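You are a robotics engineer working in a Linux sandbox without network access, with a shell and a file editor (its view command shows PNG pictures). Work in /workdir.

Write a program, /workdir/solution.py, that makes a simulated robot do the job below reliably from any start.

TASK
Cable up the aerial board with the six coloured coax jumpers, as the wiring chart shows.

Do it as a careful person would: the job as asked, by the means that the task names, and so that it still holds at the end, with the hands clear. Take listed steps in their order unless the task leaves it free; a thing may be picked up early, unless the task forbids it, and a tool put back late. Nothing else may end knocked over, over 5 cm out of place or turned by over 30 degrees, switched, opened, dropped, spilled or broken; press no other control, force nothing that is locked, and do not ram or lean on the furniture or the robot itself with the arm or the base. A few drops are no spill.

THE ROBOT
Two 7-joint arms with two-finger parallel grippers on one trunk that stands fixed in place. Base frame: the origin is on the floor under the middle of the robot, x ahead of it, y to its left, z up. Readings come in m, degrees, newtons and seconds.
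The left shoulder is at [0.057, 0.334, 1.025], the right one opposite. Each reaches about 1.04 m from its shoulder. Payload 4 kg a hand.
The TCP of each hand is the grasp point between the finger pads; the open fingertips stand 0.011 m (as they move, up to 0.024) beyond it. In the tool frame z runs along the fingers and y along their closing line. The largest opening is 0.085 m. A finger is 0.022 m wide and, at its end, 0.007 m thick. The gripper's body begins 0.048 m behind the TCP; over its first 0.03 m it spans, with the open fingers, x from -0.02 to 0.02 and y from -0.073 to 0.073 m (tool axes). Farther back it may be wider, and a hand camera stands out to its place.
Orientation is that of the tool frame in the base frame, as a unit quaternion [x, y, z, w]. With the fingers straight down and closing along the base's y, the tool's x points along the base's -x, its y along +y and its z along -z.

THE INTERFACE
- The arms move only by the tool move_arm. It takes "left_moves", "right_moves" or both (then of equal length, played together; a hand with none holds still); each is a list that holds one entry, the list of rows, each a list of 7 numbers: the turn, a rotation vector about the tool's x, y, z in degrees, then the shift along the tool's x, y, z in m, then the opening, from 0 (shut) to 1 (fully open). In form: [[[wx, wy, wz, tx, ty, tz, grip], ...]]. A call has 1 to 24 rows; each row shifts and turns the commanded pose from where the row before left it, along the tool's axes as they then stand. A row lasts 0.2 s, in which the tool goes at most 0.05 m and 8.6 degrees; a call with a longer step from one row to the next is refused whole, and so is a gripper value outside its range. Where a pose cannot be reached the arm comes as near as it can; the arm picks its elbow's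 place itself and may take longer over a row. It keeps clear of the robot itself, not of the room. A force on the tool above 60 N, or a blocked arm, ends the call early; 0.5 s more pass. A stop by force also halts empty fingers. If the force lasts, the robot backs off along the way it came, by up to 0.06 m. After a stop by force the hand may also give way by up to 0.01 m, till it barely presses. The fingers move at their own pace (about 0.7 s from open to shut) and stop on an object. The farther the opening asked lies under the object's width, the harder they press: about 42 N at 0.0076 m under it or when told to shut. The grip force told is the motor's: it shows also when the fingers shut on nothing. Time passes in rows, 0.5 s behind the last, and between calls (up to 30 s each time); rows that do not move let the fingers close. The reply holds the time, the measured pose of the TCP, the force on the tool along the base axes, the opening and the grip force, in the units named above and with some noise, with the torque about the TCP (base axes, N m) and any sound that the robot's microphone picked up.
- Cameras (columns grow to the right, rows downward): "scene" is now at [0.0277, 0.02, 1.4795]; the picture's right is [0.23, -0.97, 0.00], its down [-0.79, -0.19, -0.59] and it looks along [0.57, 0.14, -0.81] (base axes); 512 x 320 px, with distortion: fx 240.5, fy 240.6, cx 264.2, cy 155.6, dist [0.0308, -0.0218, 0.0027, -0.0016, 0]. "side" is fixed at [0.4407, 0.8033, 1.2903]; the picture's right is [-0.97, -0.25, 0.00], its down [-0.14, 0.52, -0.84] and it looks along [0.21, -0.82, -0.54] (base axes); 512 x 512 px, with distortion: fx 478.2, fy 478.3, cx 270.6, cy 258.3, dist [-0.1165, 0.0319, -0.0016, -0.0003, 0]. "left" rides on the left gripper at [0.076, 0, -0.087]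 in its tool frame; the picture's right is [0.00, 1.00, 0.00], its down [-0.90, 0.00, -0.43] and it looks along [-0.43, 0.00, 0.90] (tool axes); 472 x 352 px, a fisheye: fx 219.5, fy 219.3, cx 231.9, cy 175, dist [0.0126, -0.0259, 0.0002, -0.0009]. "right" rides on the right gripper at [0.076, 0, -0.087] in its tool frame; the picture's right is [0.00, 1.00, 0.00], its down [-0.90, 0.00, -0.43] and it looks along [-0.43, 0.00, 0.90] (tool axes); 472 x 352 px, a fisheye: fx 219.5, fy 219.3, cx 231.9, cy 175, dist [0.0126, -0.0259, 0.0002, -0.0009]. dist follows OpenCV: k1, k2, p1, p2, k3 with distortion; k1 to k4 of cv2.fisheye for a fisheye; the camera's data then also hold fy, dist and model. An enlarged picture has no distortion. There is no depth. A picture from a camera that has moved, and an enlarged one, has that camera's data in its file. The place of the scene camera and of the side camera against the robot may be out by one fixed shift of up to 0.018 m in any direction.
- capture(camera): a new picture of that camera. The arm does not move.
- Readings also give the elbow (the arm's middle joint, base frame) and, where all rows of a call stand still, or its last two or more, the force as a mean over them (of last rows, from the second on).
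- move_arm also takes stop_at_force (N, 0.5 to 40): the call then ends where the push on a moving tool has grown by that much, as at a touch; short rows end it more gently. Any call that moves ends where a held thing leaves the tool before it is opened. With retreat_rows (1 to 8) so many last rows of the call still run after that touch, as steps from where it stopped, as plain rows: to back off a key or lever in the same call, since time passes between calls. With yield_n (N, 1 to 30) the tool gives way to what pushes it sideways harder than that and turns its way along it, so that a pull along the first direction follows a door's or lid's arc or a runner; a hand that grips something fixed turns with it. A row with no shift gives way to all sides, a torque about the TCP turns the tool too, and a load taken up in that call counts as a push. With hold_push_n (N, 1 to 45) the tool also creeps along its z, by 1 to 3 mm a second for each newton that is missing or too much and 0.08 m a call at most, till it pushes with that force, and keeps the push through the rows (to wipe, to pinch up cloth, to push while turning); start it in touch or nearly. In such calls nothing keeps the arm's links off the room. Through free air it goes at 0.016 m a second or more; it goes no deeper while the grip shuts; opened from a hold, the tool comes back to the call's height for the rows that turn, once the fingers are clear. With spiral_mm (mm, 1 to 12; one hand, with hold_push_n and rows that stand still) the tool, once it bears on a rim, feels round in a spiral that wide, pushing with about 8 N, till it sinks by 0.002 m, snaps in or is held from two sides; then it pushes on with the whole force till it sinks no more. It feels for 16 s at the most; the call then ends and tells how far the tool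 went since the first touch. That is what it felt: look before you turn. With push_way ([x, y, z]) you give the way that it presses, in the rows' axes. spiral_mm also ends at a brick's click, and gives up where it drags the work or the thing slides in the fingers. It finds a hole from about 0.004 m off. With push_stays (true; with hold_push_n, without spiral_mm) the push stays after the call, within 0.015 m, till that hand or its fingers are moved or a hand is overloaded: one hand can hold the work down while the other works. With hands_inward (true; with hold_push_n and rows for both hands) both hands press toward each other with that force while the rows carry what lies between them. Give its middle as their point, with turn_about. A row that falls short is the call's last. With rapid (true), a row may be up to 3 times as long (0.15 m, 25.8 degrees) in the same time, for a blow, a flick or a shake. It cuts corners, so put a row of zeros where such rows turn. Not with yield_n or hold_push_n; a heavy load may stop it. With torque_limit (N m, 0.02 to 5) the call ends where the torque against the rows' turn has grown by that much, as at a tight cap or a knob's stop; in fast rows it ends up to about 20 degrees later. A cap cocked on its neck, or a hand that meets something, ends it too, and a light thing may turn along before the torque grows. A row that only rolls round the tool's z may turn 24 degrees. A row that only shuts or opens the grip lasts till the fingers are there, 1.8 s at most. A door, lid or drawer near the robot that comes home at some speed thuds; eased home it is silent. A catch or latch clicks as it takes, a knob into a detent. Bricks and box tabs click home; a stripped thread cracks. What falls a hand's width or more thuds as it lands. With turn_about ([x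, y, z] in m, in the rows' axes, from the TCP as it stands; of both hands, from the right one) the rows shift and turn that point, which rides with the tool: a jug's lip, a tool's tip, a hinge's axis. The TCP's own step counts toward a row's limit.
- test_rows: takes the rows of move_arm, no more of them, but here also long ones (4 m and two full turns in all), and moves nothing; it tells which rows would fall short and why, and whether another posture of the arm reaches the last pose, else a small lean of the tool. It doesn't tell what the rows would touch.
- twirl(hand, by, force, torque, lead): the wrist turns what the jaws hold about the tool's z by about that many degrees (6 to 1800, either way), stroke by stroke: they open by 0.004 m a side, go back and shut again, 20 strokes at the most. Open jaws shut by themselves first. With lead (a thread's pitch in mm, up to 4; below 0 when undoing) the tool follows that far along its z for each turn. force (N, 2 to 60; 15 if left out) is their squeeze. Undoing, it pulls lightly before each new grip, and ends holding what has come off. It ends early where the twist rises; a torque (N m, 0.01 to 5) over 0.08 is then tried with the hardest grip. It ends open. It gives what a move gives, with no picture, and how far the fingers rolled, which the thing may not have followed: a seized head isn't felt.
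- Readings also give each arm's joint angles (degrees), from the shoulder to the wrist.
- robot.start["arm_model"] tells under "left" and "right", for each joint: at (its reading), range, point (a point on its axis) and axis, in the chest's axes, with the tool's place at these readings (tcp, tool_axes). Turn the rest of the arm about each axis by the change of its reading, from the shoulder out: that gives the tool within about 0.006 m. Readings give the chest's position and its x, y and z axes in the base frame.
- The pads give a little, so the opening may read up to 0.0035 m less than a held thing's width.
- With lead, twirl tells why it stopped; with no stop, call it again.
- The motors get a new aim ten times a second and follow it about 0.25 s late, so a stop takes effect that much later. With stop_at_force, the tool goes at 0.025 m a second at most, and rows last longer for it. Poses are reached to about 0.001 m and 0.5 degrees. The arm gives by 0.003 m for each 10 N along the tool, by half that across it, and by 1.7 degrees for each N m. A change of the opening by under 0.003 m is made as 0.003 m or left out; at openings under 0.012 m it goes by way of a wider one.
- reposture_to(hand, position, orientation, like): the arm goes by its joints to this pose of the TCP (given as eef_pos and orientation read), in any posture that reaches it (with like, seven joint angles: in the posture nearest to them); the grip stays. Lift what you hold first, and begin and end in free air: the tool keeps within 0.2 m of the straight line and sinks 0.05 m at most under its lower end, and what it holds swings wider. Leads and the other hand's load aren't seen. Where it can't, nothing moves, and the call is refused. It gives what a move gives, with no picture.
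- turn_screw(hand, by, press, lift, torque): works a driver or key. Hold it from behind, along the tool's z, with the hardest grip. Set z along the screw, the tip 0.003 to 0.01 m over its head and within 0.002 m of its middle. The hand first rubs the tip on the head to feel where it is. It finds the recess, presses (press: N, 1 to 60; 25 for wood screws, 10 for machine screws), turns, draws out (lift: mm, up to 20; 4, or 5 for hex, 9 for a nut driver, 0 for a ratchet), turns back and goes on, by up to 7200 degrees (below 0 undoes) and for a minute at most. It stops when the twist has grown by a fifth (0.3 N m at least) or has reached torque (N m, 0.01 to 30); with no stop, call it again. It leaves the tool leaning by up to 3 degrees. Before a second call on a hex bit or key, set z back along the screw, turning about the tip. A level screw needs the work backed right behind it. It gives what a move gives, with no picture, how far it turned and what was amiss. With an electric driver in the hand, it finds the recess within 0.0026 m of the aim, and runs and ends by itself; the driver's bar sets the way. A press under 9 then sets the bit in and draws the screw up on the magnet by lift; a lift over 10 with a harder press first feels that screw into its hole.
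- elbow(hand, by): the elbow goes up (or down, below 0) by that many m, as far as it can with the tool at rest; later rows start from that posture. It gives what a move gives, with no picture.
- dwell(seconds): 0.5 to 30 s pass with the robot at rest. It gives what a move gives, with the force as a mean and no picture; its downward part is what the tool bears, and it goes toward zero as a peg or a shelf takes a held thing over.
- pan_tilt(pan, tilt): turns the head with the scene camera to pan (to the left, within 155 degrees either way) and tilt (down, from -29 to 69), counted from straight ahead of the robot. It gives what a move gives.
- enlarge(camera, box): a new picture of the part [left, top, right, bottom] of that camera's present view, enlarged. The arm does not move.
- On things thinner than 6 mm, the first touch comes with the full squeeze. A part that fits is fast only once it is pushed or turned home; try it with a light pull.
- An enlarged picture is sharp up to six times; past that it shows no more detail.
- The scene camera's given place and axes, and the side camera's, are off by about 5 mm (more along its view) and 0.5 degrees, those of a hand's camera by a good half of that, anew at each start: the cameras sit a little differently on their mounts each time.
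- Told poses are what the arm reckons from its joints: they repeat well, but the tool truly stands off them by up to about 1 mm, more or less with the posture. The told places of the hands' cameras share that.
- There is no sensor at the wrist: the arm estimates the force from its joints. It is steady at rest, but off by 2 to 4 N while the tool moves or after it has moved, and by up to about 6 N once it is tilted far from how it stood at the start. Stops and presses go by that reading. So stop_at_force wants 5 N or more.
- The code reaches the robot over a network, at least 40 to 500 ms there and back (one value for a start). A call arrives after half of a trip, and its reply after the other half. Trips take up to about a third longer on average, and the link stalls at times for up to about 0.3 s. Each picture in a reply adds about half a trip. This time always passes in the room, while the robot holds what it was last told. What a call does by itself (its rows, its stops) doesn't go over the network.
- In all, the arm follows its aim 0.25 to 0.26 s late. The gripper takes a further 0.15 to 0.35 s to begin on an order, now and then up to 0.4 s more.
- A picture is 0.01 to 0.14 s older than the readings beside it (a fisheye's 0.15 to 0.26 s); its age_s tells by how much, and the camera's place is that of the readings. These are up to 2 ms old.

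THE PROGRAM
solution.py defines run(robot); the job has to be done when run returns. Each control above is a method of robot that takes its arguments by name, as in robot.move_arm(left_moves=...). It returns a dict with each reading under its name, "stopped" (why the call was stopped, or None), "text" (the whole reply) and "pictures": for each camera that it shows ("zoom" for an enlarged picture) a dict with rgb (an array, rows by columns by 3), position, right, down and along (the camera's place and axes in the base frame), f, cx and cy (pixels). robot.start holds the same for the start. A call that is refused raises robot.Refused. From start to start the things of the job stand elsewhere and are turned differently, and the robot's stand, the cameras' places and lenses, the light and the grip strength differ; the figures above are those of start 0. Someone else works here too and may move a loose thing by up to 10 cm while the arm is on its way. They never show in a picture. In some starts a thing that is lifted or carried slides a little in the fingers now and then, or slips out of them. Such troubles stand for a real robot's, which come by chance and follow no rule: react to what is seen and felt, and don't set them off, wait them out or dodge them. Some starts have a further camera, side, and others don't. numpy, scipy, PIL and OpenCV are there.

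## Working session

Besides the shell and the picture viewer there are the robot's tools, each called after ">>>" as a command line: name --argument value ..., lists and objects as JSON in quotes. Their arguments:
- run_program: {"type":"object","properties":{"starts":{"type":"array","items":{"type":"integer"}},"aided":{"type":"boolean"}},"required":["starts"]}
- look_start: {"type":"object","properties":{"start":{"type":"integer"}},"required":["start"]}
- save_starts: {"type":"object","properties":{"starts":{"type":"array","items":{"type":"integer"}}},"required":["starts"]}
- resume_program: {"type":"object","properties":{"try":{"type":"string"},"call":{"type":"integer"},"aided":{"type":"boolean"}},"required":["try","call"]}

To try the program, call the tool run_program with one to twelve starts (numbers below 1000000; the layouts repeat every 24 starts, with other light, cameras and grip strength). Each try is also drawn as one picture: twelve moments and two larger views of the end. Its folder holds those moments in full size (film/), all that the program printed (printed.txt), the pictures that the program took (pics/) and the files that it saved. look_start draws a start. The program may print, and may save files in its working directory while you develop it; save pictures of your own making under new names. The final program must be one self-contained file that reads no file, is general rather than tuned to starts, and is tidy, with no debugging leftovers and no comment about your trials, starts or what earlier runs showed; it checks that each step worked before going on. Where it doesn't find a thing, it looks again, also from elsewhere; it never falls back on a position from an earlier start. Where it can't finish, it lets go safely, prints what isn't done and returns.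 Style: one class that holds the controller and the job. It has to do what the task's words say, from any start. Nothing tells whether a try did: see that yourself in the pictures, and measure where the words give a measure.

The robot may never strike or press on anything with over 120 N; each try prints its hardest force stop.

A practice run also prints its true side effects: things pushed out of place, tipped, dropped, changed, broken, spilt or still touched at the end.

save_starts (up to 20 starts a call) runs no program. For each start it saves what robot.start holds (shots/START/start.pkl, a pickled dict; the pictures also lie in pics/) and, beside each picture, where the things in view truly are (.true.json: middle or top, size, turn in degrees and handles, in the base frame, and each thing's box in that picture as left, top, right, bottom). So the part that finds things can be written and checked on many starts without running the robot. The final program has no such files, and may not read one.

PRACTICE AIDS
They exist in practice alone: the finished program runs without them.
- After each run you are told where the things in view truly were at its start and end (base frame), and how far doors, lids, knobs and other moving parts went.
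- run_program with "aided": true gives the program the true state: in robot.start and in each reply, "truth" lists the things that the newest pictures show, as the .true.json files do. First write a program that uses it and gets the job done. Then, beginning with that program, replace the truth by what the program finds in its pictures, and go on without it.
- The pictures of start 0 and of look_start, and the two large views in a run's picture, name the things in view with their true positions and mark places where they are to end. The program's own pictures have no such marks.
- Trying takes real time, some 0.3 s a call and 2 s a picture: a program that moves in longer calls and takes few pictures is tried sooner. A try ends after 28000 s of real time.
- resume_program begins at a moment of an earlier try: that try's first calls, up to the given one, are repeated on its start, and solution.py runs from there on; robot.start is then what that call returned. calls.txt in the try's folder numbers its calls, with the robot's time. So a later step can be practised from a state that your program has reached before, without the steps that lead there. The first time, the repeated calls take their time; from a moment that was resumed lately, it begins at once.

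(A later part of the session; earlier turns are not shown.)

```bash
cd /workdir; cat src/d_arm.py; cat dev/wrap.py; cat dev/build.sh
```

```text
# ---------------------------------------------------------------- arms

def shoulder(hand):
    return np.array([0.06, 0.335 * SIDE[hand], 1.025])


def stretch(hand, position, axes):
    """The distance from shoulder to wrist for tool poses."""
    return np.linalg.norm(position - HAND * axes[..., 2] - shoulder(hand), axis=-1)


def joint_senses(hand):
    return np.array([-SIDE[hand], 1, SIDE[hand], 1, SIDE[hand], 1, SIDE[hand]])


def tool_pose(hand, joints):
    q = joints * joint_senses(hand)
    upper = Rotation.from_euler("ZYZ", q[:3], degrees=True).as_matrix()
    fore = upper @ turn([0, 1, 0], q[3])
    axes = fore @ Rotation.from_euler("ZYZ", q[4:], degrees=True).as_matrix() @ HALF_TURN
    return shoulder(hand) + UPPER_ARM * upper[:, 2] + FOREARM * fore[:, 2] + HAND * axes[:, 2], axes


def postures(hand, position, axes):
    """(discomfort, joint angles) of the arm's postures for a tool pose, the most comfortable first."""
    span = position - HAND * axes[:, 2] - shoulder(hand)
    reach = np.linalg.norm(span)
    if not 0.28 < reach < 0.731:
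        return []
    out = span / reach
    along = (UPPER_ARM ** 2 - FOREARM ** 2 + reach ** 2) / (2 * reach)
    sideways = unit(np.cross(UP, out))
    swivel = np.radians(np.arange(-21.0, 61, 4))
    bend = np.cos(swivel)[:, None] * np.cross(out, sideways) + SIDE[hand] * np.sin(swivel)[:, None] * sideways
    elbow = along * out + np.sqrt(UPPER_ARM ** 2 - along ** 2) * bend
    hinge = unit(np.cross(elbow, span - elbow))
    upper, fore = (np.stack([np.cross(hinge, z), hinge, z], -1) for z in (unit(elbow), unit(span - elbow)))
    first = Rotation.from_matrix(upper).as_euler("ZYZ", degrees=True)
    first = np.where(np.abs(first[:, :1]) > 100, first * [1, -1, 1] + [180, 0, 180], first)
    last = Rotation.from_matrix(fore.transpose(0, 2, 1) @ (axes * [-1, -1, 1])).as_euler("ZYZ", degrees=True)
    joints = np.column_stack([first, np.full(len(swivel), angle(elbow[0], span - elbow[0])), last])
    joints = (joints * joint_senses(hand) + 180) % 360 - 180
    room = ([175, 126, 175, 145, 175, 117, 175] - np.abs(joints)).min(1)
    cost = (((swivel - 0.15) / 0.7) ** 2 + (np.maximum(35 - joints[:, 5], 0) / 20) ** 2
            + (np.maximum(35 - room, 0) / 20) ** 2 + (joints[:, 6] / 250) ** 2)
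    return [(float(cost[k]), joints[k]) for k in np.argsort(cost) if room[k] > 8]


def gripper_points(gap):
    """Points on the outside of the gripper, its fittings and the wrist, in the tool frame."""
    h = gap / 2 / MM
    rings = [(11, h, 24), (11, h + 7, 24), (11, h + 9, 12), (13, h + 17, 3), (14, h + 26, -13), (19, h + 42, -28),
             (20, 70, -50), (30, 70, -78), (38, 38, -110), (40, 40, -160), (42, 42, -220)]
    points = [(i * x, j * y, z) for x, y, z in rings for i in (-1, 0, 1) for j in (-1, 1)]
    points += [(i * x, 0, z) for x, _, z in rings[6:] for i in (-1, 1)]
    points += itertools.product((62, 80, 98), (-17, 17), (-82, -122))
    points += itertools.product([-57], (-16, 16), (-76, -120))
    points += itertools.product((62, 92), (-46, 0, 46), (-148, -172))
    return np.array(points) * MM


def without_fingers(view, position, axes, gap):
    """A hand camera's view with its own fingers painted over in a colour that no jumper has."""
    rgb, points = view.rgb.copy(), gripper_points(gap)[:36]
    for side in (1, -1):
        finger = np.vstack([points[side * points[:, 1] > 0], [[x, side * gap / 2, -0.015] for x in (-0.011, 0.011)]])
        outline = cv2.convexHull(project(view, position + finger @ axes.T).astype(np.int32))
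        cv2.fillConvexPoly(rgb, outline, (110, 20, 110))
    return Record(**{**vars(view), "rgb": rgb})


def box(middle, heading, half):
    return Record(middle=np.asarray(middle, float), axes=turn(UP, heading), half=np.asarray(half, float))


def gripper_boxes(position, axes):
    """Boxes round a shut gripper, its fittings and the wrist."""
    parts = [(0, 0, 14, 32, 26), (0, -55, 30, 70, 30), (0, -150, 42, 42, 75),
             (80, -102, 18, 17, 20), (-45, -98, 12, 16, 22), (77, -160, 15, 46, 12)]
    return [Record(middle=position + axes @ [x, 0, z] * MM, axes=axes, half=np.array(half) * MM) for x, z, *half in parts]


def clearance(points, boxes):
    """The least distance from sets of points (..., k, 3) to boxes; below zero inside one."""
    least = np.full(points.shape[:-2], np.inf)
    for b in boxes:
        d = np.abs((points - b.middle) @ b.axes) - b.half
        least = np.minimum(least, (np.linalg.norm(np.maximum(d, 0), axis=-1) + np.minimum(d.max(-1), 0)).min(-1))
    return least


def aloft(hand, position, axes, height):
    """The pose straight above another one, leaning outward as far as the arm's reach asks."""
    position = np.append(position[:2], max(height, position[2]))
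    hinge = np.cross(position - shoulder(hand), UP)
    for lean in range(0, 70, 3):
        leaned = turn(hinge, lean) @ axes
        if stretch(hand, position, leaned) < 0.70:
            break
    return position, leaned


def pose_for(middle, axes, grip=GRIP_MIDDLE):
    """The tool pose that puts a point of the tool frame at a place."""
    return middle - axes @ grip, axes


def backed(pose, distance):
    return pose[0] - distance * pose[1][:, 2], pose[1]


def aligned(axes, inner, outer):
    """The least turn of the tool that points a direction of its frame along one of the base frame."""
    return turn(np.cross(axes @ inner, outer), angle(axes @ inner, outer)) @ axes


def hanging_grasps(plug, heading):
    """Ways to take a hanging plug in the grip for plugging: tool positions, tool axes, and how awkward each is."""
    yaw, bank, lean = (a.reshape(-1, 1) for a in np.meshgrid(
        np.arange(-40, 41, 20), np.arange(-30, 31, 10), np.arange(24, 76, 3)))
    turns = np.hstack([heading + yaw, bank, -lean])
    axes = Rotation.from_euler("ZXY", turns, degrees=True).as_matrix() @ leaning(0, 0)
    x, y, z = np.degrees(plug.axis @ axes).T
    awkward = (((np.degrees(np.arctan2(x, z)) - 45) / 4) ** 2 + (y / 12) ** 2
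               + (yaw[:, 0] / 20) ** 2 + (bank[:, 0] / 20) ** 2 + ((lean[:, 0] - 45) / 25) ** 2)
    return plug.middle - axes @ GRIP_MIDDLE, axes, awkward


def lying_grasps(plug):
    """Ways to pinch a lying plug: tool positions, tool axes, and how awkward each way is.

    The hand may lean along the plug, roll round it and stand askew to it. The lowest corner of the
    shut fingers comes level with the plug's underside, and the pads bear on the middle of its body.
    It is best to have the camera on the side of the tip.
    """
    lean, roll, skew, flip = (a.reshape(-1, 1) for a in np.meshgrid(
        np.radians(np.arange(-45, 46, 9)), np.radians(np.arange(-15, 16, 5)), np.radians(np.arange(-24, 25, 8)), [1, -1]))
    along = Rotation.from_rotvec(skew * UP).apply(plug.axis)
    flat = unit(np.cross(UP, along))
    closing = flat * np.cos(roll) + np.cross(along, flat) * np.sin(roll)
    down = np.cross(closing, along)
    z = along * np.sin(lean) + down * np.cos(lean)
    axes = np.stack([flip * np.cross(closing, z), flip * closing, z], -1)
    radius, slope, sense = BODY_R * MM, np.tan(np.abs(lean)) + 1e-6, np.where(lean < 0, -1, 1)
    bearing = np.minimum(radius / slope, 0.022 / np.cos(lean) - radius * slope) - radius * slope
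    corner = plug.middle + down * (radius - 0.014 * np.abs(np.sin(roll))) - along * (0.002 + sense * bearing / 2)
    position = corner + 0.011 * sense * np.cross(z, closing) - PAD_END * z
    awkward = (np.degrees(roll) / 7) ** 2 + (np.degrees(skew) / 14) ** 2 + ((np.degrees(lean) - 12) / 35) ** 2 + flip + 1
    return position, axes, awkward[:, 0]


# ======================================================== dev wrapper
import pickle, os, glob, traceback, time
np.set_printoptions(precision=4,suppress=True,linewidth=200)
class Proxy:
    def __init__(s,r): s._r=r; s.n=0; s.start=r.start; s.Refused=r.Refused; s.truth=r.start.get('truth'); s.clock=r.start.get('clock',0)
    def __getattr__(s,k):
        f=getattr(s._r,k)
        def g(**kw):
            try: rep=f(**kw)
            except s.Refused as e:
                log('  refused',k,str(e)[:200],np.round(kw.get('position',0),3),np.round(kw.get('like',0))); raise
            s.n+=1
            if rep.get('truth') is not None: s.truth=rep['truth']
            s.clock=rep.get('clock',s.clock)
            if k in('move_arm','reposture_to','dwell'):
                extra=rep['text'].split('head pan, tilt')[-1].split('\n',1)[1:] 
                head=rep['text'].split('clock')[0].strip()
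                if (extra and extra[0].strip()) or rep['stopped']: log('  !',k,rep['stopped'],'|',head[:200],'|',extra)
                if k=='reposture_to': vlog('   reposture',kw['hand'],np.round(kw['position'],3),np.round(kw.get('like',0)),np.round(rep[kw['hand']+'_joint angles']))
                if k=='move_arm':
                    for h in SIDE:
                        if h+'_moves' in kw: vlog('   move',h,len(kw[h+'_moves'][0]),rep[h+'_eef_pos'],np.round(rep[h+'_joint angles']),rep[h+'_force'],rep[h+'_finger_gap'])
            return rep
        return g
P=None; C=None; LOG=open('log.txt','w'); NV=[0]
def vlog(*a): print('%d %.0f'%(P.n,P.clock),*a,file=LOG,flush=True)
def log(*a): vlog(*a)
import builtins
class Enough(Exception): pass
NT=[0]; MAXT=7
def say(*a): vlog(*a); builtins.print(*a)
def print(*a,**k):
    if k or 'Not done' in a[0]: return builtins.print(*a,**k)
    say('TROUBLE call',P.n,*a); NT[0]+=1
    try:
        v=C.raw_look('scene',np.array([0.68,0.03,0.9]),0.9); cv2.imwrite('t_%04d.jpg'%P.n,v.rgb[:,:,::-1]); log('  truth',true_plugs())
    except Exception: pass
    if NT[0]>=MAXT: raise Enough()
def dump(name,obj): pickle.dump(obj,open(name,'wb'))
def true_plugs(): return [(np.array(t['centre']),t.get('tilt')) for t in (P.truth or []) if t['name']==f'{C.colour} coax plug']
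def versus(m):
    T=true_plugs()
    if not T: return ''
    c,t=min(T,key=lambda x:np.linalg.norm(x[0]-m)); return 'err %s tilt %s'%(np.round((m-c)*1000,1),t)
def overlay(view,plug,tag,held=False):
    im=view.rgb[:,:,::-1].copy()
    if plug is not None:
        Q,N=plug_outline(plug.middle[None],plug.axis[None],view.position,held)
        for u in project(view,Q[0]): cv2.circle(im,(int(u[0]*16),int(u[1]*16)),16,(255,0,255),-1,cv2.LINE_AA,4)
    cv2.imwrite('o_%04d_%s_%s.jpg'%(P.n,C.colour,tag),im)
def wrap(name,before=None,after=None):
    f=getattr(Cabler,name)
    def g(self,*a,**k):
        if before: before(self,*a,**k)
        r=f(self,*a,**k)
        if after: after(self,r,*a,**k)
        return r
    setattr(Cabler,name,g)
def keep_view(s,r,camera,point,width):
    s_last[0]=r; dump('v_%04d.pkl'%P.n,dict(view=vars(r),camera=camera,point=point,colour=s.colour,truth=true_plugs(),pose={h:s.pose(h) for h in SIDE},held={h:s.held[h] and vars(s.held[h]) for h in SIDE}))
s_last=[None]
def state(s):
    dump('s_%04d.pkl'%P.n,({k:v for k,v in vars(s).items() if k!='robot'},P.n)); log('== step',s.colour,{h:v and v.firm for h,v in s.held.items()},len(s.seated))
wrap('look',after=keep_view)
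wrap('next_step',before=state)
for nm in ('pick_up','take_hanging','hand_over','carry_to_board','plug_in','unplug','inspect','let_go'):
    if hasattr(Cabler,nm): wrap(nm,before=lambda s,*a,nm=nm,**k: log(nm,*a))
wrap('adjust',after=lambda s,r,*a: log('board',s.board,{k:np.round(v*1000,1) for k,v in s.mount_error.items()}))
wrap('survey',after=lambda s,r,*a: log('fixtures',[(b.middle,round(heading_of(b.axes[:,0])),b.half) for b in s.tray]))
_mt=match_top
def match_top(view,top,board):
    r=_mt(view,top,board); log('  top %.2f'%r[0],np.round(r[1]-board,3)); return r
wrap('plan_take',after=lambda s,r,*a: vlog('   plan_take %.1f'%r.cost,'lean %.0f'%angle(r.pose[1][:,2],-UP),'head %.0f'%heading_of(r.pose[1][:,2])))
def a_lying(s,r,view,*a):
    for p in r: log('  lying',p.middle,round(heading_of(p.axis)),round(p.score,2),versus(p.middle))
    if view.rgb.shape[0]>400: overlay(view,r[0] if r else None,'lying')
wrap('lying_plugs',after=a_lying)
wrap('plan_grasp',after=lambda s,g,*a,**k: log('  grasp',g.hand,round(g.cost,1),g.pose[0],'z',g.pose[1][:,2],'y',g.pose[1][:,1],'x',g.pose[1][:,0],'D %.3f'%stretch(g.hand,*g.pose)))
_fh=find_hanging
def find_hanging(views,*a):
    t=time.process_time(); p=_fh(views,*a)
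    for k,v in enumerate(views): overlay(v,p,'hang%d'%k)
    log('  hanging',p.middle,p.axis,round(angle(p.axis,-UP)),np.round(p.scores,2),versus(p.middle),'%.1fs'%(time.process_time()-t)); return p
_fp=follow_plug
def follow_plug(view,colour,plug):
    p=_fp(view,colour,plug); log('  follow',np.round((p.middle-plug.middle)*1000,1),'%.2f'%p.score,versus(p.middle)); return p
def a_hang(s,p,*a):
    if p is None: log('  hanging None',true_plugs())
wrap('hanging_plug',after=a_hang)
_fit=fit_plug; LASTFIT=[None]
def fit_plug(*a,**k):
    LASTFIT[0]=_fit(*a,**k); return LASTFIT[0]
def a_grip(s,r,hand):
    p=s.held_plug(hand); h=s.held[hand]; overlay(s_last[0],p,'held',True)
    log('  held',hand,np.round(h.middle*1000,1),'ang %.1f'%(np.degrees(np.arctan2(h.axis[0],h.axis[2]))),h.firm,'score %.2f'%LASTFIT[0].score,'tilt %.0f'%angle(p.axis,-UP),versus(p.middle))
wrap('check_grip',after=a_grip)
wrap('press',after=lambda s,r,hand,mouth,by: log('  press',by,'left %.1f'%(r*1000),s.now[hand+'_force'],'mouth',np.round((mouth-min(socket_places(s.board),key=lambda p:np.linalg.norm(p-mouth)))*1000,1),'off',np.round((s.held_plug(hand).middle-mouth)[:2]*1000,1),'at',s.held_plug(hand).middle[:2],hand))
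def a_survey(s,r,*a):
    v=s.look('scene',np.array([0.98,s.board[1],0.87]),0.75); os.rename('v_%04d.pkl'%P.n,'chart.pkl')
wrap('survey',after=a_survey)
def a_plug(s,r,hand,name):
    v=s.look('scene',s.socket(name)*[0,0,1]+[*socket_places(s.board).mean(0)[:2],0.04],0.45); cv2.imwrite('p_%04d.jpg'%P.n,v.rgb[:,:,::-1])
    log('  seated',name,hand,'BA',s.socket(name),'true',min(true_plugs(),key=lambda t:np.linalg.norm(t[0]-s.socket(name)),default=None))
wrap('plug_in',after=a_plug)
def run(robot):
    global P,C
    P=Proxy(robot)
    if 'arm_model' in robot.start and robot.start['clock']==0: C=Cabler(P)
    else:
        d,n=pickle.load(open(RESUME,'rb')); C=Cabler.__new__(Cabler); vars(C).update(d); C.robot=P; P.n=n
        if 'clock' in robot.start: C.now=robot.start
        Cabler.survey=lambda *a: None
    try: HOOK(C) if HOOK else C.run()
    except Enough: pass
    except Exception: say(traceback.format_exc()[-900:])
    say('end: calls',P.n,'clock',P.clock,'seated',len(C.seated))
#!/bin/bash
# usage: build.sh [final | resume-state-file]
cd /workdir
cat src/[a-e]_*.py > solution.py
if [ "$1" != final ]; then
  cat dev/wrap.py >> solution.py
  echo "RESUME='/workdir/$1'; HOOK=None" >> solution.py
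  [ -n "$2" ] && cat "$2" >> solution.py
fi
python -m py_compile solution.py && wc -l solution.py
```

```bash
cd /workdir; sed -n 1,330p src/e_job.py
```

```text
class Cabler:
    """The robot's controller and the job. A step that fails raises RuntimeError."""

    def __init__(self, robot):
        self.robot = robot
        self.now = robot.start
        self.lens = {name: dict(robot.start["pictures"][name], size=robot.start["pictures"][name]["rgb"].shape[1::-1])
                     for name in ("scene", "left", "right")}
        self.mount = {}
        for hand in SIDE:
            (position, axes), camera = self.pose(hand), self.as_view(self.lens[hand])
            self.mount[hand] = (axes.T @ (camera.position - position), camera.axes @ axes)
        self.mount_error = {name: np.zeros(6) for name in self.lens}
        self.opening = {hand: FULL_GAP for hand in SIDE}
        self.held = {hand: None for hand in SIDE}
        self.board = None
        self.board_top = None
        self.tray = []
        self.seated = set()
        self.popped = False
        self.colour = None
        self.mirages = []
        self.mishaps = []

    # ------------------------------------------------------------ moving

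    def pose(self, hand):
        return np.array(self.now[hand + "_eef_pos"]), Rotation.from_quat(self.now[hand + "_orientation"]).as_matrix()

    def act(self, control, **arguments):
        """Calls a control that gives readings."""
        self.now = getattr(self.robot, control)(**arguments)
        self.popped |= self.heard("pop")
        if self.now["stopped"] and "stop_at_force" not in arguments:
            raise RuntimeError(f"{control} was stopped: {self.now['stopped']}")

    def heard(self, sound):
        return sound in str(self.now.get("heard"))

    def shift(self, goals, speed=0.16, rest=0, **options):
        """Shifts the aim of each hand by what lies between its pose and its goal, on an eased straight line."""
        legs = {}
        for hand, (position, axes) in goals.items():
            here, frame = self.pose(hand)
            legs[hand] = (frame.T @ (position - here), Rotation.from_matrix(frame.T @ axes).as_rotvec())
        count = int(1 + max(max(np.linalg.norm(way) / (0.2 * speed), np.degrees(np.linalg.norm(spin)) / 5.5)
                            for way, spin in legs.values()))
        t = np.linspace(0, 1, count + 1)
        done = 3 * t ** 2 - 2 * t ** 3
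        rows = {}
        for hand, (way, spin) in legs.items():
            part = np.diff(done)[:, None]
            steps = np.hstack([np.degrees(spin) * part, Rotation.from_rotvec(-spin * done[:-1, None]).apply(way) * part])
            rows[hand + "_moves"] = [[*row, self.opening[hand] / FULL_GAP] for row in steps.tolist() + [[0] * 6] * rest]
        for first in range(0, count + rest, 24):
            self.act("move_arm", **{name: [r[first:first + 24]] for name, r in rows.items()}, **options)
            if self.now["stopped"]:
                break

    def miss(self, goals):
        """How far the hands stand from their goals; a turn counts with a lever of 5 cm."""
        return max(np.linalg.norm(self.pose(hand)[0] - position)
                   + 0.05 * Rotation.from_matrix(self.pose(hand)[1].T @ axes).magnitude()
                   for hand, (position, axes) in goals.items())

    def move(self, goals, within=0.004, speed=0.16, rest=0):
        """Moves hands through free air to {hand: (position, axes)}."""
        for _ in range(3):
            self.shift(goals, speed, rest)
            if self.miss(goals) < within:
                return
        if self.miss(goals) > max(2 * within, 0.006):
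            raise RuntimeError("a hand fell short of its goal")

    def reposture(self, hand, pose, joints):
        """Goes by the joints to a pose; False if the arm finds no way."""
        try:
            self.act("reposture_to", hand=hand, position=pose[0].tolist(), like=joints.tolist(),
                     orientation=Rotation.from_matrix(pose[1]).as_quat().tolist())
        except self.robot.Refused:
            return False
        return True

    def travel(self, hand, pose):
        """Takes a hand to a pose high above the table, in a comfortable posture; with a jumper, in stages."""
        choices = [joints for _, joints in postures(hand, *pose)]
        if choices and self.held[hand]:
            present = np.array(self.now[hand + "_joint angles"])
            for joints in np.linspace(present, choices[0], 2 + int(np.abs(choices[0] - present).max() / 75))[1:-1]:
                self.reposture(hand, tool_pose(hand, joints), joints)
        if not any(self.reposture(hand, pose, joints) for joints in choices):
            raise RuntimeError(f"the {hand} arm finds no way to its goal")

    def grip(self, hand, opening):
        """Opens or shuts the fingers and gives the gap that they reach."""
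        self.opening[hand] = opening
        self.act("move_arm", **{hand + "_moves": [[[0] * 6 + [opening / FULL_GAP]] * 3]})
        return self.now[hand + "_finger_gap"]

    def park(self, hand):
        """Takes a hand up and out to its side, clear of the board and of the scene camera's view."""
        position, axes = self.pose(hand)
        if position[2] < ALOFT_Z - 0.02:
            self.move({hand: aloft(hand, position, axes, ALOFT_Z)}, 0.02)
        place = np.array([0.47, 0.42 * SIDE[hand], 1.12])
        if np.linalg.norm(position - place) > 0.02:
            choices = [turn(UP, -SIDE[hand] * heading) @ leaning(-90 * SIDE[hand], 0) for heading in (0, 90, 180)]
            roll = self.now[hand + "_joint angles"][6]
            axes = min(choices, key=lambda a: abs(postures(hand, place, a)[0][1][6] - roll))
            self.travel(hand, (place, axes))

    def park_both(self):
        for hand in sorted(SIDE, key=lambda hand: -self.pose(hand)[0][2]):
            self.park(hand)

    def dislike(self, positions, axes):
        """A cost for tool poses that are like those in which a step has failed."""
        return sum(8 * np.exp(-(Rotation.from_matrix(frame.T @ axes).magnitude() / 0.35) ** 2)
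                   * (np.linalg.norm(positions - place, axis=1) < 0.06) for place, frame in self.mishaps)

    # ------------------------------------------------------------ looking

    @staticmethod
    def as_view(picture):
        return Record(rgb=picture["rgb"], position=np.array(picture["position"]), f=picture["f"],
                      axes=np.array([picture[k] for k in ("right", "down", "along")]),
                      centre=np.array([picture["cx"], picture["cy"]]))

    def raw_look(self, camera, point, width):
        """An enlarged picture of so many metres round a point, with the camera's place as it is told."""
        lens = self.lens[camera]
        if camera == "scene":
            eye, frame = self.as_view(lens).position, self.as_view(lens).axes
        else:
            position, axes = self.pose(camera)
            eye, frame = position + axes @ self.mount[camera][0], self.mount[camera][1] @ axes.T
        ray = frame @ (point - eye)
        off = np.arctan2(np.hypot(*ray[:2]), ray[2])
        pixel = lens["f"] * unit(ray[:2]) * (np.tan(off) if camera == "scene" else off) + [lens["cx"], lens["cy"]]
        size = np.array(lens["size"])
        half = lens["f"] * width / 2 / (ray[2] if camera == "scene" else np.linalg.norm(ray))
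        half = np.minimum(half * (size / size[0] if camera == "scene" else 1), size / 2)
        pixel = np.clip(pixel, half, size - half)
        reply = self.robot.enlarge(camera=camera, box=[int(round(v)) for v in (*(pixel - half), *(pixel + half))])
        return self.as_view(reply["pictures"]["zoom"])

    def look(self, camera, point, width):
        return remounted(self.raw_look(camera, point, width), self.mount_error[camera])

    def hover(self, hand, point, axes, distance):
        """Takes a hand to where its camera looks at a point from a distance; False if that is out of reach."""
        offset, frame = self.mount[hand]
        position = point - axes @ (distance * frame[2] + offset)
        if not postures(hand, position, axes):
            return False
        self.travel(hand, (position, axes))
        self.act("dwell", seconds=0.5)
        return True

    def look_past_fingers(self, hand, point, width):
        return without_fingers(self.look(hand, point, width), *self.pose(hand), self.now[hand + "_finger_gap"])

    def table_tiles(self):
        """The middles of six scene pictures that cover the table within the arms' reach."""
        y = 0.03 if self.board is None else self.board[1] + 0.02
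        return [np.array([x, y + dy, TABLE_Z]) for x in (0.57, 0.82) for dy in (0.31, 0.0, -0.31)]

    # ------------------------------------------------------------ the board

    def survey(self, pan):
        """Finds the board and the tray, and sets the three cameras right by the board's sockets."""
        self.park_both()
        self.act("pan_tilt", pan=pan, tilt=47)
        self.lens["scene"].update(self.robot.capture(camera="scene")["pictures"]["scene"])
        shots = [("scene", self.raw_look("scene", tile, 0.42)) for tile in self.table_tiles()]
        guess = np.array([0.65, 0.03, TABLE_Z + SOCKET_HEIGHT, 0])
        board, fit = match_board([view for _, view in shots], guess, (0.17, 0.22), np.arange(-30, 30.5))
        if fit < 3.5:
            raise RuntimeError("the aerial board was not found")
        middle = socket_places(board).mean(0)
        for hand, side in SIDE.items():
            for axes in (leaning(0, 30), leaning(-60 * side, 30) @ HALF_TURN,
                         leaning(-90 * side, 12), leaning(-75 * side, 38)):
                if self.hover(hand, middle, axes, 0.27):
                    shots.append((hand, self.raw_look(hand, middle, 0.33)))
            self.park(hand)
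        guesses = [board if camera == "scene" else match_board([view], board, (0.04, 0.04), [-2, -1, 0, 1, 2])[0]
                   for camera, view in shots]
        self.board, self.mount_error = board, {name: np.zeros(6) for name in self.lens}
        for reach in (0.005, 0.002):
            self.adjust(shots, guesses, reach)
            guesses = [self.board] * len(shots)
        view = self.look("scene", middle, 0.46)
        if len(spot_mouths(view, socket_places(self.board), 0.003)) < 8:
            raise RuntimeError("the aerial board has moved")
        self.board_top = top_view(view, self.board)
        self.tray = self.tray_boxes(
            [remounted(view, self.mount_error["scene"]) for camera, view in shots if camera == "scene"])

    def adjust(self, shots, guesses, reach):
        """Fits the board's pose and the cameras' mount errors to the socket mouths in all shots."""
        seen = []
        for (camera, view), guess in zip(shots, guesses):
            mouths = spot_mouths(remounted(view, self.mount_error[camera]), socket_places(guess), reach)
            if mouths:
                seen.append((camera, view, [m[0] for m in mouths], np.array([m[1] for m in mouths])))
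        cameras = list(self.mount_error)

        def misfits(x):
            places, errors = socket_places(x[:4]), dict(zip(cameras, x[4:].reshape(-1, 6)))
            return [(project(remounted(view, errors[camera]), places[index]) - pixels)
                    * pixel_size(view, places.mean(0)) / MM for camera, view, index, pixels in seen]

        def residuals(x):
            return np.concatenate([m.ravel() for m in misfits(x)] + [30 * x[4:]])

        start = np.concatenate([self.board, *self.mount_error.values()])
        x = least_squares(residuals, start, loss="soft_l1", f_scale=0.4, x_scale=[MM] * 3 + [0.3] + [MM] * 18).x
        for camera in cameras:
            good = [(np.hypot(*m.T) < 1.2).sum() for m, s in zip(misfits(x), seen) if s[0] == camera]
            if sum(good) < (8 if camera == "scene" else 16):
                raise RuntimeError(f"the {camera} camera saw too few sockets")
        self.board, self.mount_error = x[:4], dict(zip(cameras, x[4:].reshape(-1, 6)))

    def follow_board(self, cameras):
        """Looks whether the board still lies where it did, and notes its new place if not."""
        places = socket_places(self.board)
        likeness, board = max((match_top(self.look(camera, places.mean(0), 0.6), self.board_top, self.board)
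                               for camera in cameras), key=lambda match: match[0])
        if likeness > 0.33 and np.linalg.norm(socket_places(board) - places, axis=1).max() > 0.005:
            self.board = board

    def socket(self, name):
        return socket_places(self.board)[list(SOCKETS).index(name)]

    def table_z(self):
        return self.board[2] - SOCKET_HEIGHT

    def fixtures(self):
        """Boxes round the base plate, the two rows of modules and the tray."""
        spans = [((-67, 137), (-188, 161), -30), ((-53, 14), (-172, 157), -8), ((60, 135), (-181, 154), -8)]
        return [box(self.board[:3] + turn(UP, self.board[3]) @ [np.mean(x), np.mean(y), top - 50] * MM, self.board[3],
                    np.array([np.ptp(x) / 2, np.ptp(y) / 2, 50]) * MM) for x, y, top in spans] + self.tray

    def over_board(self, point):
        return clearance(np.append(point[:2], self.table_z())[None], self.fixtures()[:1]) < 0.01

    def tray_boxes(self, views):
        """The blue tray: the ground on which both its foot and its rim lie within its outline."""
        step, rim, inside = 2 * MM, 0.047, []
        for height in (0, rim):
            grid = plane_grid(np.array([0.75, 0.1, self.table_z() + height]), level(0), level(90), (0.35, 0.6), step)
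            blue = np.any([(sample(colour_maps(v.rgb, "blue")[0], project(v, grid)) > 0.3)
                           & in_picture(v, project(v, grid)) for v in views], 0).astype(np.uint8)
            blobs, _ = cv2.findContours(cv2.dilate(blue, np.ones((2, 2))), cv2.RETR_EXTERNAL, cv2.CHAIN_APPROX_SIMPLE)
            if not blobs:
                return []
            inside.append(cv2.fillConvexPoly(0 * blue, cv2.convexHull(max(blobs, key=cv2.contourArea)), 1))
        ground = grid[(inside[0] & inside[1]) > 0]
        if len(ground) * step ** 2 < 0.012:
            return []
        middle, size, heading = cv2.minAreaRect(ground[:, :2].astype(np.float32))
        return [box([*middle, self.table_z()], heading, [size[0] / 2, size[1] / 2, rim])]

    def cable_boxes(self):
        """The room that the jumpers on the board take up."""
        ends = [(self.socket(back), self.socket(front)) for back, front, _ in WIRING.values() if back in self.seated]
        return [box((a + b) / 2, heading_of(a - b), [np.linalg.norm(a - b) / 2 + 0.01, 0.012, 0.12]) for a, b in ends]

    # ------------------------------------------------------------ picking a jumper up

    def lying_plugs(self, view, middle, half, count, least):
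        """Plugs of the present colour that lie on the table round a point, the clearest first."""
        middle = np.append(middle[:2], self.table_z() + BODY_R * MM)
        guesses = plug_candidates(view, self.colour, middle, level(0), level(90), half,
                                  level(np.arange(0.0, 360, 10)), count)
        plugs = [fit_plug([view], self.colour, guess, 2 * MM * level(np.array([0, 90])), 0.1 * UP, blurs=(0.8, 0.4))
                 for guess in guesses if guess.score > least - 0.05]
        return distinct([p for p in plugs if p.score > least])

    def table_views(self, near):
        """Each tile of the table with a view of it, from the scene camera or, near, from a hand's."""
        if not near:
            return [(tile, self.look("scene", tile, 0.42)) for tile in self.table_tiles()]
        views = []
        for hand, side in SIDE.items():
            for tile in sorted(self.table_tiles(), key=lambda tile: -side * tile[1])[:4]:
                if self.hover(hand, tile, leaning(heading_of(tile - shoulder(hand)), 10), 0.42):
                    views.append((tile, self.look_past_fingers(hand, tile, 0.42)))
            self.park(hand)
        return views

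    def search_table(self):
        """Both plugs of the present jumper, without those that a close look has not borne out."""
        for near in (False, True):
            plugs = [plug for tile, view in self.table_views(near)
                     for plug in self.lying_plugs(view, tile, (0.17, 0.2), 5, LEAST_FIT[self.colour])
                     if clearance(plug.middle[None], self.fixtures()) > 0
                     and all(np.linalg.norm(plug.middle - mirage) > 0.015 for mirage in self.mirages)]
            if plugs:
                return distinct(plugs)[:2]
        self.mirages = []
        raise RuntimeError("the jumper was not found")

    def plan_grasp(self, plugs, others, hands, like=None):
        """The best way for one of the hands to take one of the lying plugs."""
        best = None
        for plug in plugs:
            positions, axes, awkward = lying_grasps(plug)
            points = positions[:, None] + gripper_points(NARROW_GAP) @ axes.transpose(0, 2, 1)
            loose = [box(p.middle, heading_of(p.axis), [0.022, 0.007, 0.007]) for p in others
                     if np.linalg.norm(p.middle - plug.middle) > 0.012]
            way = points[:, None] - np.array([0, 0.025, 0.05])[:, None, None] * axes[:, None, None, :, 2]
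            room = np.minimum(clearance(way, self.fixtures()).min(1), points[:, 18:, 2].min(1) - self.table_z())
            soft = clearance(way, loose + self.cable_boxes()).min(1)
            awkward = awkward + (np.maximum(0.010 - room, 0) + np.maximum(0.006 - soft, 0)) / 0.002
            awkward = awkward + self.dislike(positions, axes)
            if like is not None:
                awkward = awkward + np.degrees(Rotation.from_matrix(like.T @ axes).magnitude()) / 10
            for hand in hands:
                reach = np.maximum(*(stretch(hand, positions - d * axes[:, :, 2], axes) for d in (0, 0.05)))
                costs = awkward + np.maximum(reach - 0.70, 0) / 0.015 + np.where((room > 0.002) & (reach < 0.729), 0, np.inf)
                for k in np.argsort(costs)[:80]:
                    cost = costs[k] + min([c for c, _ in postures(hand, positions[k], axes[k])], default=np.inf)
                    if cost < (best.cost if best else np.inf):
                        best = Record(cost=cost, hand=hand, plug=plug, pose=(positions[k], axes[k]))
        if best is None:
            raise RuntimeError("no hand can get at the jumper")
```

```bash
cd /workdir; sed -n 331,800p src/e_job.py
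```

```text
        return best

    def pick_up(self):
        """Takes the present jumper off the table by one plug."""
        self.park_both()
        self.follow_board(["scene"])
        plugs = self.search_table()
        grasp = self.plan_grasp(plugs, plugs, SIDE)
        hand = grasp.hand
        self.grip(hand, NARROW_GAP)
        self.travel(hand, aloft(hand, *backed(grasp.pose, 0.05), ALOFT_Z))
        for _ in range(3):
            self.move({hand: backed(grasp.pose, 0.05)}, rest=2)
            expected = grasp.plug
            near = self.lying_plugs(self.look(hand, expected.middle, 0.13), expected.middle, 0.03, 3, 0.24)
            if not near:
                self.mirages.append(expected.middle)
                raise RuntimeError("the plug no longer lies where it was seen")
            plug = max(near, key=lambda p: p.score - 5 * np.linalg.norm(p.middle - expected.middle))
            grasp = self.plan_grasp([plug], distinct(near + plugs), [hand], grasp.pose[1])
            if self.miss({hand: backed(grasp.pose, 0.05)}) < 0.015:
                break
        self.move({hand: backed(grasp.pose, 0.015)}, 0.002)
        self.shift({hand: (grasp.pose[0] - 0.002 * UP, grasp.pose[1])}, stop_at_force=20)
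        if self.miss({hand: grasp.pose}) > 0.005:
            raise RuntimeError("the fingers met something on their way to the plug")
        self.take(hand, grasp.plug)
        self.move({hand: backed(self.pose(hand), 0.04)}, speed=0.08)
        self.move({hand: aloft(hand, *self.pose(hand), CARRY_Z)}, 0.01, speed=0.11)

    def take(self, hand, plug):
        """Shuts the fingers on a plug and notes how it lies in them."""
        position, axes = self.pose(hand)
        if abs(self.grip(hand, 0.0) - 2 * BODY_R * MM) > 0.003:
            self.grip(hand, NARROW_GAP)
            raise RuntimeError("the fingers did not shut on the plug")
        flat = np.array([1.0, 0.0, 1.0])
        self.held[hand] = Record(middle=flat * (axes.T @ (plug.middle - position)),
                                 axis=unit(flat * (axes.T @ plug.axis)), firm=False)

    # ------------------------------------------------------------ from hand to hand

    def heading(self, hand):
        """Where a hand's fingers lean when it plugs: from the side at the back row, from the front otherwise."""
        return self.board[3] - (80 * SIDE[hand] if hand == WIRING[self.colour][2] else 0)

    def held_plug(self, hand):
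        position, axes = self.pose(hand)
        return Record(middle=position + axes @ self.held[hand].middle, axis=axes @ self.held[hand].axis)

    def tip_down(self, hand, lean):
        """The axes of a hand that leans along its heading, rolled so that its plug points down rather than up."""
        return leaning(self.heading(hand), lean) @ (HALF_TURN if self.held[hand].axis[0] < 0 else np.eye(3))

    def hanging_pose(self, hand):
        """The pose in which a hand lets its jumper's other plug hang at the station."""
        held = self.held[hand]
        axes = self.tip_down(hand, 35 if held.axis[0] > 0 else 45)
        drop = np.interp((axes @ held.axis)[2], [-1, -0.7, 0], [0.175, 0.2, 0.235])
        return pose_for(STATION + drop * UP - 0.07 * level(self.heading(hand)), axes, held.middle)

    def hanging_plug(self, hand, expected, half):
        """The plug that hangs round a point, or None. The holder's camera helps if it is on the underside."""
        cameras = [hand, OTHER[hand]] if self.held[OTHER[hand]].axis[0] > 0 else [hand]
        views = [self.look_past_fingers(camera, expected, 2 * half + 0.06) for camera in cameras]
        plug = find_hanging(views, self.colour, expected, half)
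        return plug if plug.score > 0.34 else None

    def plan_take(self, hand, plug, holder):
        """The best way to take a hanging plug, clear of its cable and of the other hand at the pose holder."""
        positions, axes, awkward = hanging_grasps(plug, self.heading(hand))
        points = positions[:, None] + gripper_points(WIDE_GAP) @ axes.transpose(0, 2, 1)
        way = points[:, None] - np.array([0, 0.025, 0.05])[:, None, None] * axes[:, None, None, :, 2]
        room = clearance(way, gripper_boxes(*holder)).min(1)
        top = np.append(0.7 * plug.middle[:2] + 0.3 * holder[0][:2], holder[0][2] + 0.02)
        cable = np.linspace(plug.middle - 0.06 * plug.axis, top, 10)
        slack = clearance((cable - positions[:, None]) @ axes, gripper_boxes(np.zeros(3), np.eye(3))[1:])
        reach = stretch(hand, positions, axes)
        change = np.degrees(Rotation.from_matrix(self.pose(hand)[1].T @ axes).magnitude())
        costs = (awkward + change / 10 + self.dislike(positions, axes) + (np.maximum(0.02 - slack, 0) / 0.005) ** 2
                 + (np.maximum(0.03 - room, 0) + np.maximum(reach - 0.70, 0)) / 0.003
                 + np.where((room > 0.012) & (reach < 0.72), 0, np.inf))
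        return Record(cost=costs.min(), pose=(positions[costs.argmin()], axes[costs.argmin()]))

    def present(self, hand, plug):
        """Turns the holder round its hanging plug, if that makes the plug's slant easier for a hand to take."""
        holder = OTHER[hand]
        position, axes = self.pose(holder)
        ways = []
        for yaw in (0, -20, 25, 50):
            spin = turn(UP, -SIDE[holder] * yaw)
            pose = (plug.middle + spin @ (position - plug.middle), spin @ axes)
            turned = Record(middle=plug.middle, axis=spin @ plug.axis)
            if not yaw or stretch(holder, *pose) < 0.71:
                ways.append((self.plan_take(hand, turned, pose).cost + (yaw != 0) * (2 + abs(yaw) / 15), yaw, pose, turned))
        _, yaw, pose, turned = min(ways, key=lambda way: way[0])
        if yaw:
            self.move({holder: pose}, 0.006, speed=0.08)
        return turned

    def take_hanging(self, hand):
        """Takes the plug that hangs from the other hand, in the grip for plugging."""
        holder = OTHER[hand]
        pose = self.hanging_pose(holder)
        if self.miss({holder: pose}) > 0.02:
            self.park(hand)
            self.travel(holder, pose)
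        upright, ahead = leaning(self.heading(hand), 45), level(self.heading(hand))
        self.grip(hand, WIDE_GAP)
        self.travel(hand, pose_for(STATION - 0.13 * ahead + 0.05 * UP, upright))
        for aside, up, half in ((0, 0.05, 0.06), (0.05, 0.08, 0.085), (-0.05, 0.02, 0.085), (0, -0.01, 0.085)):
            self.move({hand: pose_for(STATION - 0.12 * ahead + aside * upright[:, 1] + up * UP, upright)}, rest=2)
            plug = self.hanging_plug(hand, STATION, half)
            if plug:
                break
        else:
            raise RuntimeError("the hanging plug was not found")
        plug = self.present(hand, plug)
        for _ in range(4):
            take = self.plan_take(hand, plug, self.pose(holder))
            if np.isinf(take.cost):
                raise RuntimeError("the plug hangs too close to the other hand")
            self.move({hand: backed(take.pose, 0.05)}, 0.006, speed=0.12, rest=2)
            before, plug = plug, self.hanging_plug(hand, plug.middle, 0.035)
            if plug is None:
                raise RuntimeError("the hanging plug was lost from sight")
            if np.linalg.norm(plug.middle - before.middle) < 0.006 and angle(plug.axis, before.axis) < 10:
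                break
        axes = self.pose(hand)[1]
        for _ in range(3):
            self.move({hand: pose_for(plug.middle, axes)}, 0.002, speed=0.05, rest=2)
            before, plug = plug, follow_plug(self.look(hand, plug.middle, 0.09), self.colour, plug)
            if plug.score < 0.3:
                plug = self.hanging_plug(hand, before.middle, 0.025) or before
            if np.linalg.norm(plug.middle - before.middle) < 0.003:
                break
        self.take(hand, plug)
        self.check_grip(hand)

    def check_grip(self, hand):
        """Measures how the plug lies in a hand, and whether that grip will do for plugging."""
        position, axes = self.pose(hand)
        plug = self.held_plug(hand)
        plug = fit_held(self.look(hand, plug.middle, 0.07), self.colour, plug, axes)
        middle, axis = axes.T @ (plug.middle - position), axes.T @ plug.axis
        corner = np.array([0.011, 0, PAD_END]) - middle
        firm = (plug.score > 0.17 and angle(axis, GRIP_AXIS) < 13
                and 0.002 < corner @ axis < 0.011 and np.linalg.norm(np.cross(corner, axis)) < 0.007)
        self.held[hand] = Record(middle=middle, axis=axis, firm=bool(firm))

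    def hand_over(self, giver):
        """Lowers the giver's plug ahead of the other hand's, tip down, and leaves it hanging from that hand."""
        keeper = OTHER[giver]
        top, ahead = self.hanging_pose(keeper), level(self.heading(keeper))
        kept = top[0] + top[1] @ self.held[keeper].middle
        axes = self.tip_down(giver, np.clip(angle(self.held[giver].axis, UP), 35, 60))
        way = [(0.07, kept + 0.12 * unit(ahead - level(self.heading(giver))) - 0.09 * UP),
               (0.0, kept + 0.1 * ahead - 0.11 * UP), (0.0, STATION + 0.1 * (UP + axes @ self.held[giver].axis))]
        below = self.held_plug(giver).middle[2] < self.held_plug(keeper).middle[2] - 0.1
        for lower, place in way[2 * below:]:
            self.move({keeper: (top[0] - lower * UP, top[1]), giver: pose_for(place, axes, self.held[giver].middle)},
                      0.01, speed=0.1)
        self.held[giver] = None
        self.grip(giver, WIDE_GAP)
        self.move({giver: pose_for(STATION - 0.15 * level(self.heading(giver)) + 0.02 * UP, axes)}, 0.01)

    # ------------------------------------------------------------ plugging

    def over(self, hand, mouth, height):
        """The pose that holds a hand's plug upright, so high above where it is seated."""
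        axes = aligned(leaning(self.heading(hand), 45), self.held[hand].axis, -UP)
        return pose_for(mouth + (SEATED + height) * UP, axes, self.held[hand].middle)

    def waiting_place(self):
        """Where the front plug waits while the back one is worked on: a little short of its own socket."""
        back, front = (self.socket(name) for name in WIRING[self.colour][:2])
        return back + 0.12 * unit(front - back - 0.04 * level(self.board[3]))

    def carry_to_board(self):
        """Brings both plugs level with each other, and then down over their sockets."""
        back, _, back_hand = WIRING[self.colour]
        places = {back_hand: self.socket(back), OTHER[back_hand]: self.waiting_place()}
        if abs(np.subtract(*(self.held_plug(hand).middle[2] for hand in SIDE))) > 0.07:
            middle = np.mean(list(places.values()), 0)
            self.move({hand: self.over(hand, STATION + place - middle, 0.04) for hand, place in places.items()},
                      0.01, speed=0.1)
        for heights in ((0.18, 0.2), (0.06, 0.1)):
            self.move({hand: self.over(hand, place, height) for (hand, place), height in zip(places.items(), heights)},
                      0.006, speed=0.11, rest=2)

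    def find_mouth(self, hand, name):
        """Takes a hand's plug over a socket and gives the place of its mouth, as the hand's camera shows it."""
        for hidden in (False, True):
            mouth = self.socket(name)
            self.move({hand: self.over(hand, mouth, 0.06)}, speed=0.1, rest=2)
            view = self.look(hand, mouth, 0.07)
            for _, pixel in spot_mouths(view, [mouth], 0.007):
                ray = np.append((pixel - view.centre) / view.f, 1) @ view.axes
                return view.position + ray * (mouth[2] - view.position[2]) / ray[2]
            if not hidden:
                self.raise_hands()
                self.follow_board(["scene", *SIDE])
                if all(self.held.values()):
                    self.carry_to_board()
        return mouth

    def plug_in(self, hand, name):
        """Presses the held plug into a socket till it clicks, tries it with a light pull and lets go."""
        mouth = self.find_mouth(hand, name)
        self.move({hand: self.over(hand, mouth, 0.025)}, speed=0.08, rest=2)
        self.check_grip(hand)
        if not self.held[hand].firm:
            raise RuntimeError("the plug has shifted in the fingers")
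        ahead = level(self.heading(hand))
        for forth, aside in ((0, 0), (-2.2, 0), (2.2, 0), (-4.4, 0), (4.4, 0), (0, 2), (0, -2)):
            aim = mouth + MM * (forth * ahead + aside * np.cross(UP, ahead))
            self.move({hand: self.over(hand, aim, 0.013)}, 0.0007, speed=0.05)
            if self.press_home(hand, mouth):
                break
        else:
            self.held[hand].firm = False
            raise RuntimeError(f"the plug did not click into {name}")
        self.seated.add(name)
        self.held[hand] = None
        self.grip(hand, NARROW_GAP)
        self.withdraw(hand)

    def withdraw(self, hand):
        """Draws an empty hand back along its fingers, and then level till no cable can lean on it."""
        position, axes = backed(self.pose(hand), 0.06)
        if stretch(hand, position, axes) < 0.72:
            self.shift({hand: (position, axes)}, speed=0.08)
        if axes[2, 2] > -0.92:
            self.shift({hand: (self.pose(hand)[0] - 0.11 * level(heading_of(axes[:, 2])), axes)}, speed=0.12)

    def press_home(self, hand, mouth):
        """Presses in stages, harder only while the plug sinks. True if it clicks and bears a light pull.

        The arm is a spring, so the push grows with how far its aim lies below the hand.
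        """
        start, pushed = self.pose(hand)[0][2], 0.0
        for stage, highest in ((0.0125, 0.009), (0.005, 0.0077), (0.011, 0.006), (0.004, 0.005), (0.004, 0.0)):
            height = self.press(hand, mouth, stage)
            pushed += stage
            if self.heard("snap"):
                self.lift(hand, pushed - (start - self.pose(hand)[0][2]) + 0.001)
                if not self.heard("pop"):
                    return True
                self.popped = False
                pushed = start - self.pose(hand)[0][2]
                break
            if height > highest:
                break
        self.lift(hand, pushed)
        return False

    def lift(self, hand, by):
        position, axes = self.pose(hand)
        self.shift({hand: (position + by * UP, axes)}, speed=0.02)

    def press(self, hand, mouth, by):
        """Lowers a hand's aim, and gives how far its plug then stands above where it is seated."""
        self.lift(hand, -by)
        return self.held_plug(hand).middle[2] - mouth[2] - SEATED

    def unplug(self, hand, name):
        """Draws the present jumper's seated plug again, so that its other plug can be taken anew."""
        other = OTHER[hand]
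        if self.held[other]:
            self.move({other: pose_for(self.waiting_place() + 0.11 * UP, self.pose(other)[1], self.held[other].middle)})
        else:
            self.park(other)
        plug = Record(middle=self.socket(name) + SEATED * UP, axis=-UP)
        pose = pose_for(plug.middle, leaning(self.heading(hand), 45))
        outside = backed((pose[0] - 0.11 * level(self.heading(hand)), pose[1]), 0.06)
        self.grip(hand, NARROW_GAP)
        if self.miss({hand: outside}) > 0.03:
            self.park(hand)
            self.travel(hand, aloft(hand, *outside, ALOFT_Z))
            self.move({hand: outside}, 0.01)
        self.move({hand: backed(pose, 0.06)}, speed=0.1)
        self.move({hand: pose}, 0.002, speed=0.04)
        self.take(hand, plug)
        self.seated.discard(name)
        self.lift(hand, 0.05)
        self.popped = False
        self.check_grip(hand)
        self.raise_hands()

    def inspect(self):
        """Looks the board over from both sides: a socket whose mouth shows has lost its plug."""
        self.park_both()
        self.follow_board(["scene"])
        places = socket_places(self.board)
        for hand, side in SIDE.items():
            if self.hover(hand, places.mean(0), leaning(-60 * side, 10), 0.36):
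                for name in sorted(self.seated):
                    if spot_mouths(self.look(hand, self.socket(name), 0.08), [self.socket(name)], 0.004):
                        self.seated.discard(name)
            self.park(hand)
        self.popped = False

    # ------------------------------------------------------------ the job

    def feel_grips(self):
        """Notes which hands have lost their plugs, and opens them."""
        for hand in SIDE:
            if self.held[hand] and abs(self.now[hand + "_finger_gap"] - 2 * BODY_R * MM) > 0.003:
                self.held[hand] = None
                self.grip(hand, NARROW_GAP)

    def raise_hands(self):
        """Takes the hands straight up from the work, as far as the jumper allows."""
        holders = [hand for hand in SIDE if self.held[hand]]
        for hand in SIDE:
            if hand not in holders:
                if self.over_board(self.pose(hand)[0]):
                    self.withdraw(hand)
                self.shift({hand: aloft(hand, *self.pose(hand), ALOFT_Z)})
        if holders:
            tethered = WIRING[self.colour][0] in self.seated
            height = self.board[2] + 0.09 if tethered else ALOFT_Z if len(holders) == 2 else CARRY_Z
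            rise = height - min(self.pose(hand)[0][2] for hand in holders)
            if rise > 0.01:
                self.shift({hand: aloft(hand, *self.pose(hand), self.pose(hand)[0][2] + rise) for hand in holders}, 0.1)

    def recover(self):
        """After a failed step: notes where it failed and what the hands still hold, and takes them up."""
        self.mishaps += [self.pose(hand) for hand in SIDE if not self.held[hand]]
        self.act("dwell", seconds=0.5)
        self.feel_grips()
        self.raise_hands()

    def next_step(self):
        """Does what the present jumper needs next, as it lies, hangs or is held."""
        back, front, back_hand = WIRING[self.colour]
        self.feel_grips()
        holders = [hand for hand in SIDE if self.held[hand]]
        loose = [hand for hand in holders if not self.held[hand].firm]
        if front in self.seated:
            self.unplug(OTHER[back_hand], front)
        elif back in self.seated:
            if holders and not loose:
                self.plug_in(OTHER[back_hand], front)
            else:
                self.unplug(back_hand, back)
        elif not holders:
            self.pick_up()
        elif len(holders) == 1:
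            self.take_hanging(OTHER[holders[0]])
        elif loose:
            self.hand_over(min(loose, key=lambda hand: self.held_plug(hand).middle[2]))
        else:
            self.carry_to_board()
            self.plug_in(back_hand, back)

    def let_go(self):
        """Leaves a held jumper hanging from its seated plug, or else lays it on the table beside the board."""
        self.feel_grips()
        if all(self.held.values()):
            self.hand_over(min(SIDE, key=lambda hand: self.held_plug(hand).middle[2]))
        for hand, side in SIDE.items():
            if self.held[hand] and WIRING[self.colour][0] not in self.seated:
                self.park(OTHER[hand])
                spot = socket_places(self.board).mean(0) + 0.245 * level(self.board[3] + 90 * side)
                axes = leaning(-90 * side, 10)
                self.travel(hand, (np.append(spot[:2] + [0.08, 0], CARRY_Z), axes))
                self.move({hand: (np.append(spot[:2], self.table_z() + 0.06), axes)}, 0.01, speed=0.1)
            self.held[hand] = None
            self.grip(hand, NARROW_GAP)
        self.raise_hands()

    def attempt(self, step, *arguments):
        """Runs a step and tells whether it worked."""
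        try:
            step(*arguments)
        except (RuntimeError, self.robot.Refused) as trouble:
            print(f"{self.colour + ' jumper' if self.colour else 'Looking round'}: {trouble}")
            return False
        return True

    def connected(self, colour):
        return self.seated.issuperset(WIRING[colour][:2])

    def connect(self, colour):
        """Works on a jumper till both its plugs are seated, or gives it up."""
        self.colour, self.mirages, self.mishaps = colour, [], []
        for _ in range(24):
            if not self.attempt(self.next_step):
                self.attempt(self.recover)
            if self.connected(colour) and self.popped:
                self.attempt(self.inspect)
            if self.connected(colour):
                return
        self.attempt(self.let_go)

    def run(self):
        if any(self.attempt(self.survey, pan) for pan in (0, 8, -8)):
            for colour in 2 * list(WIRING):
                if not self.connected(colour):
                    self.connect(colour)
        self.attempt(self.park_both)
        for colour, (back, front, _) in WIRING.items():
            if not self.connected(colour):
                print(f"Not done: the {colour} jumper from {back} to {front}.")


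def run(robot):
    Cabler(robot).run()
```

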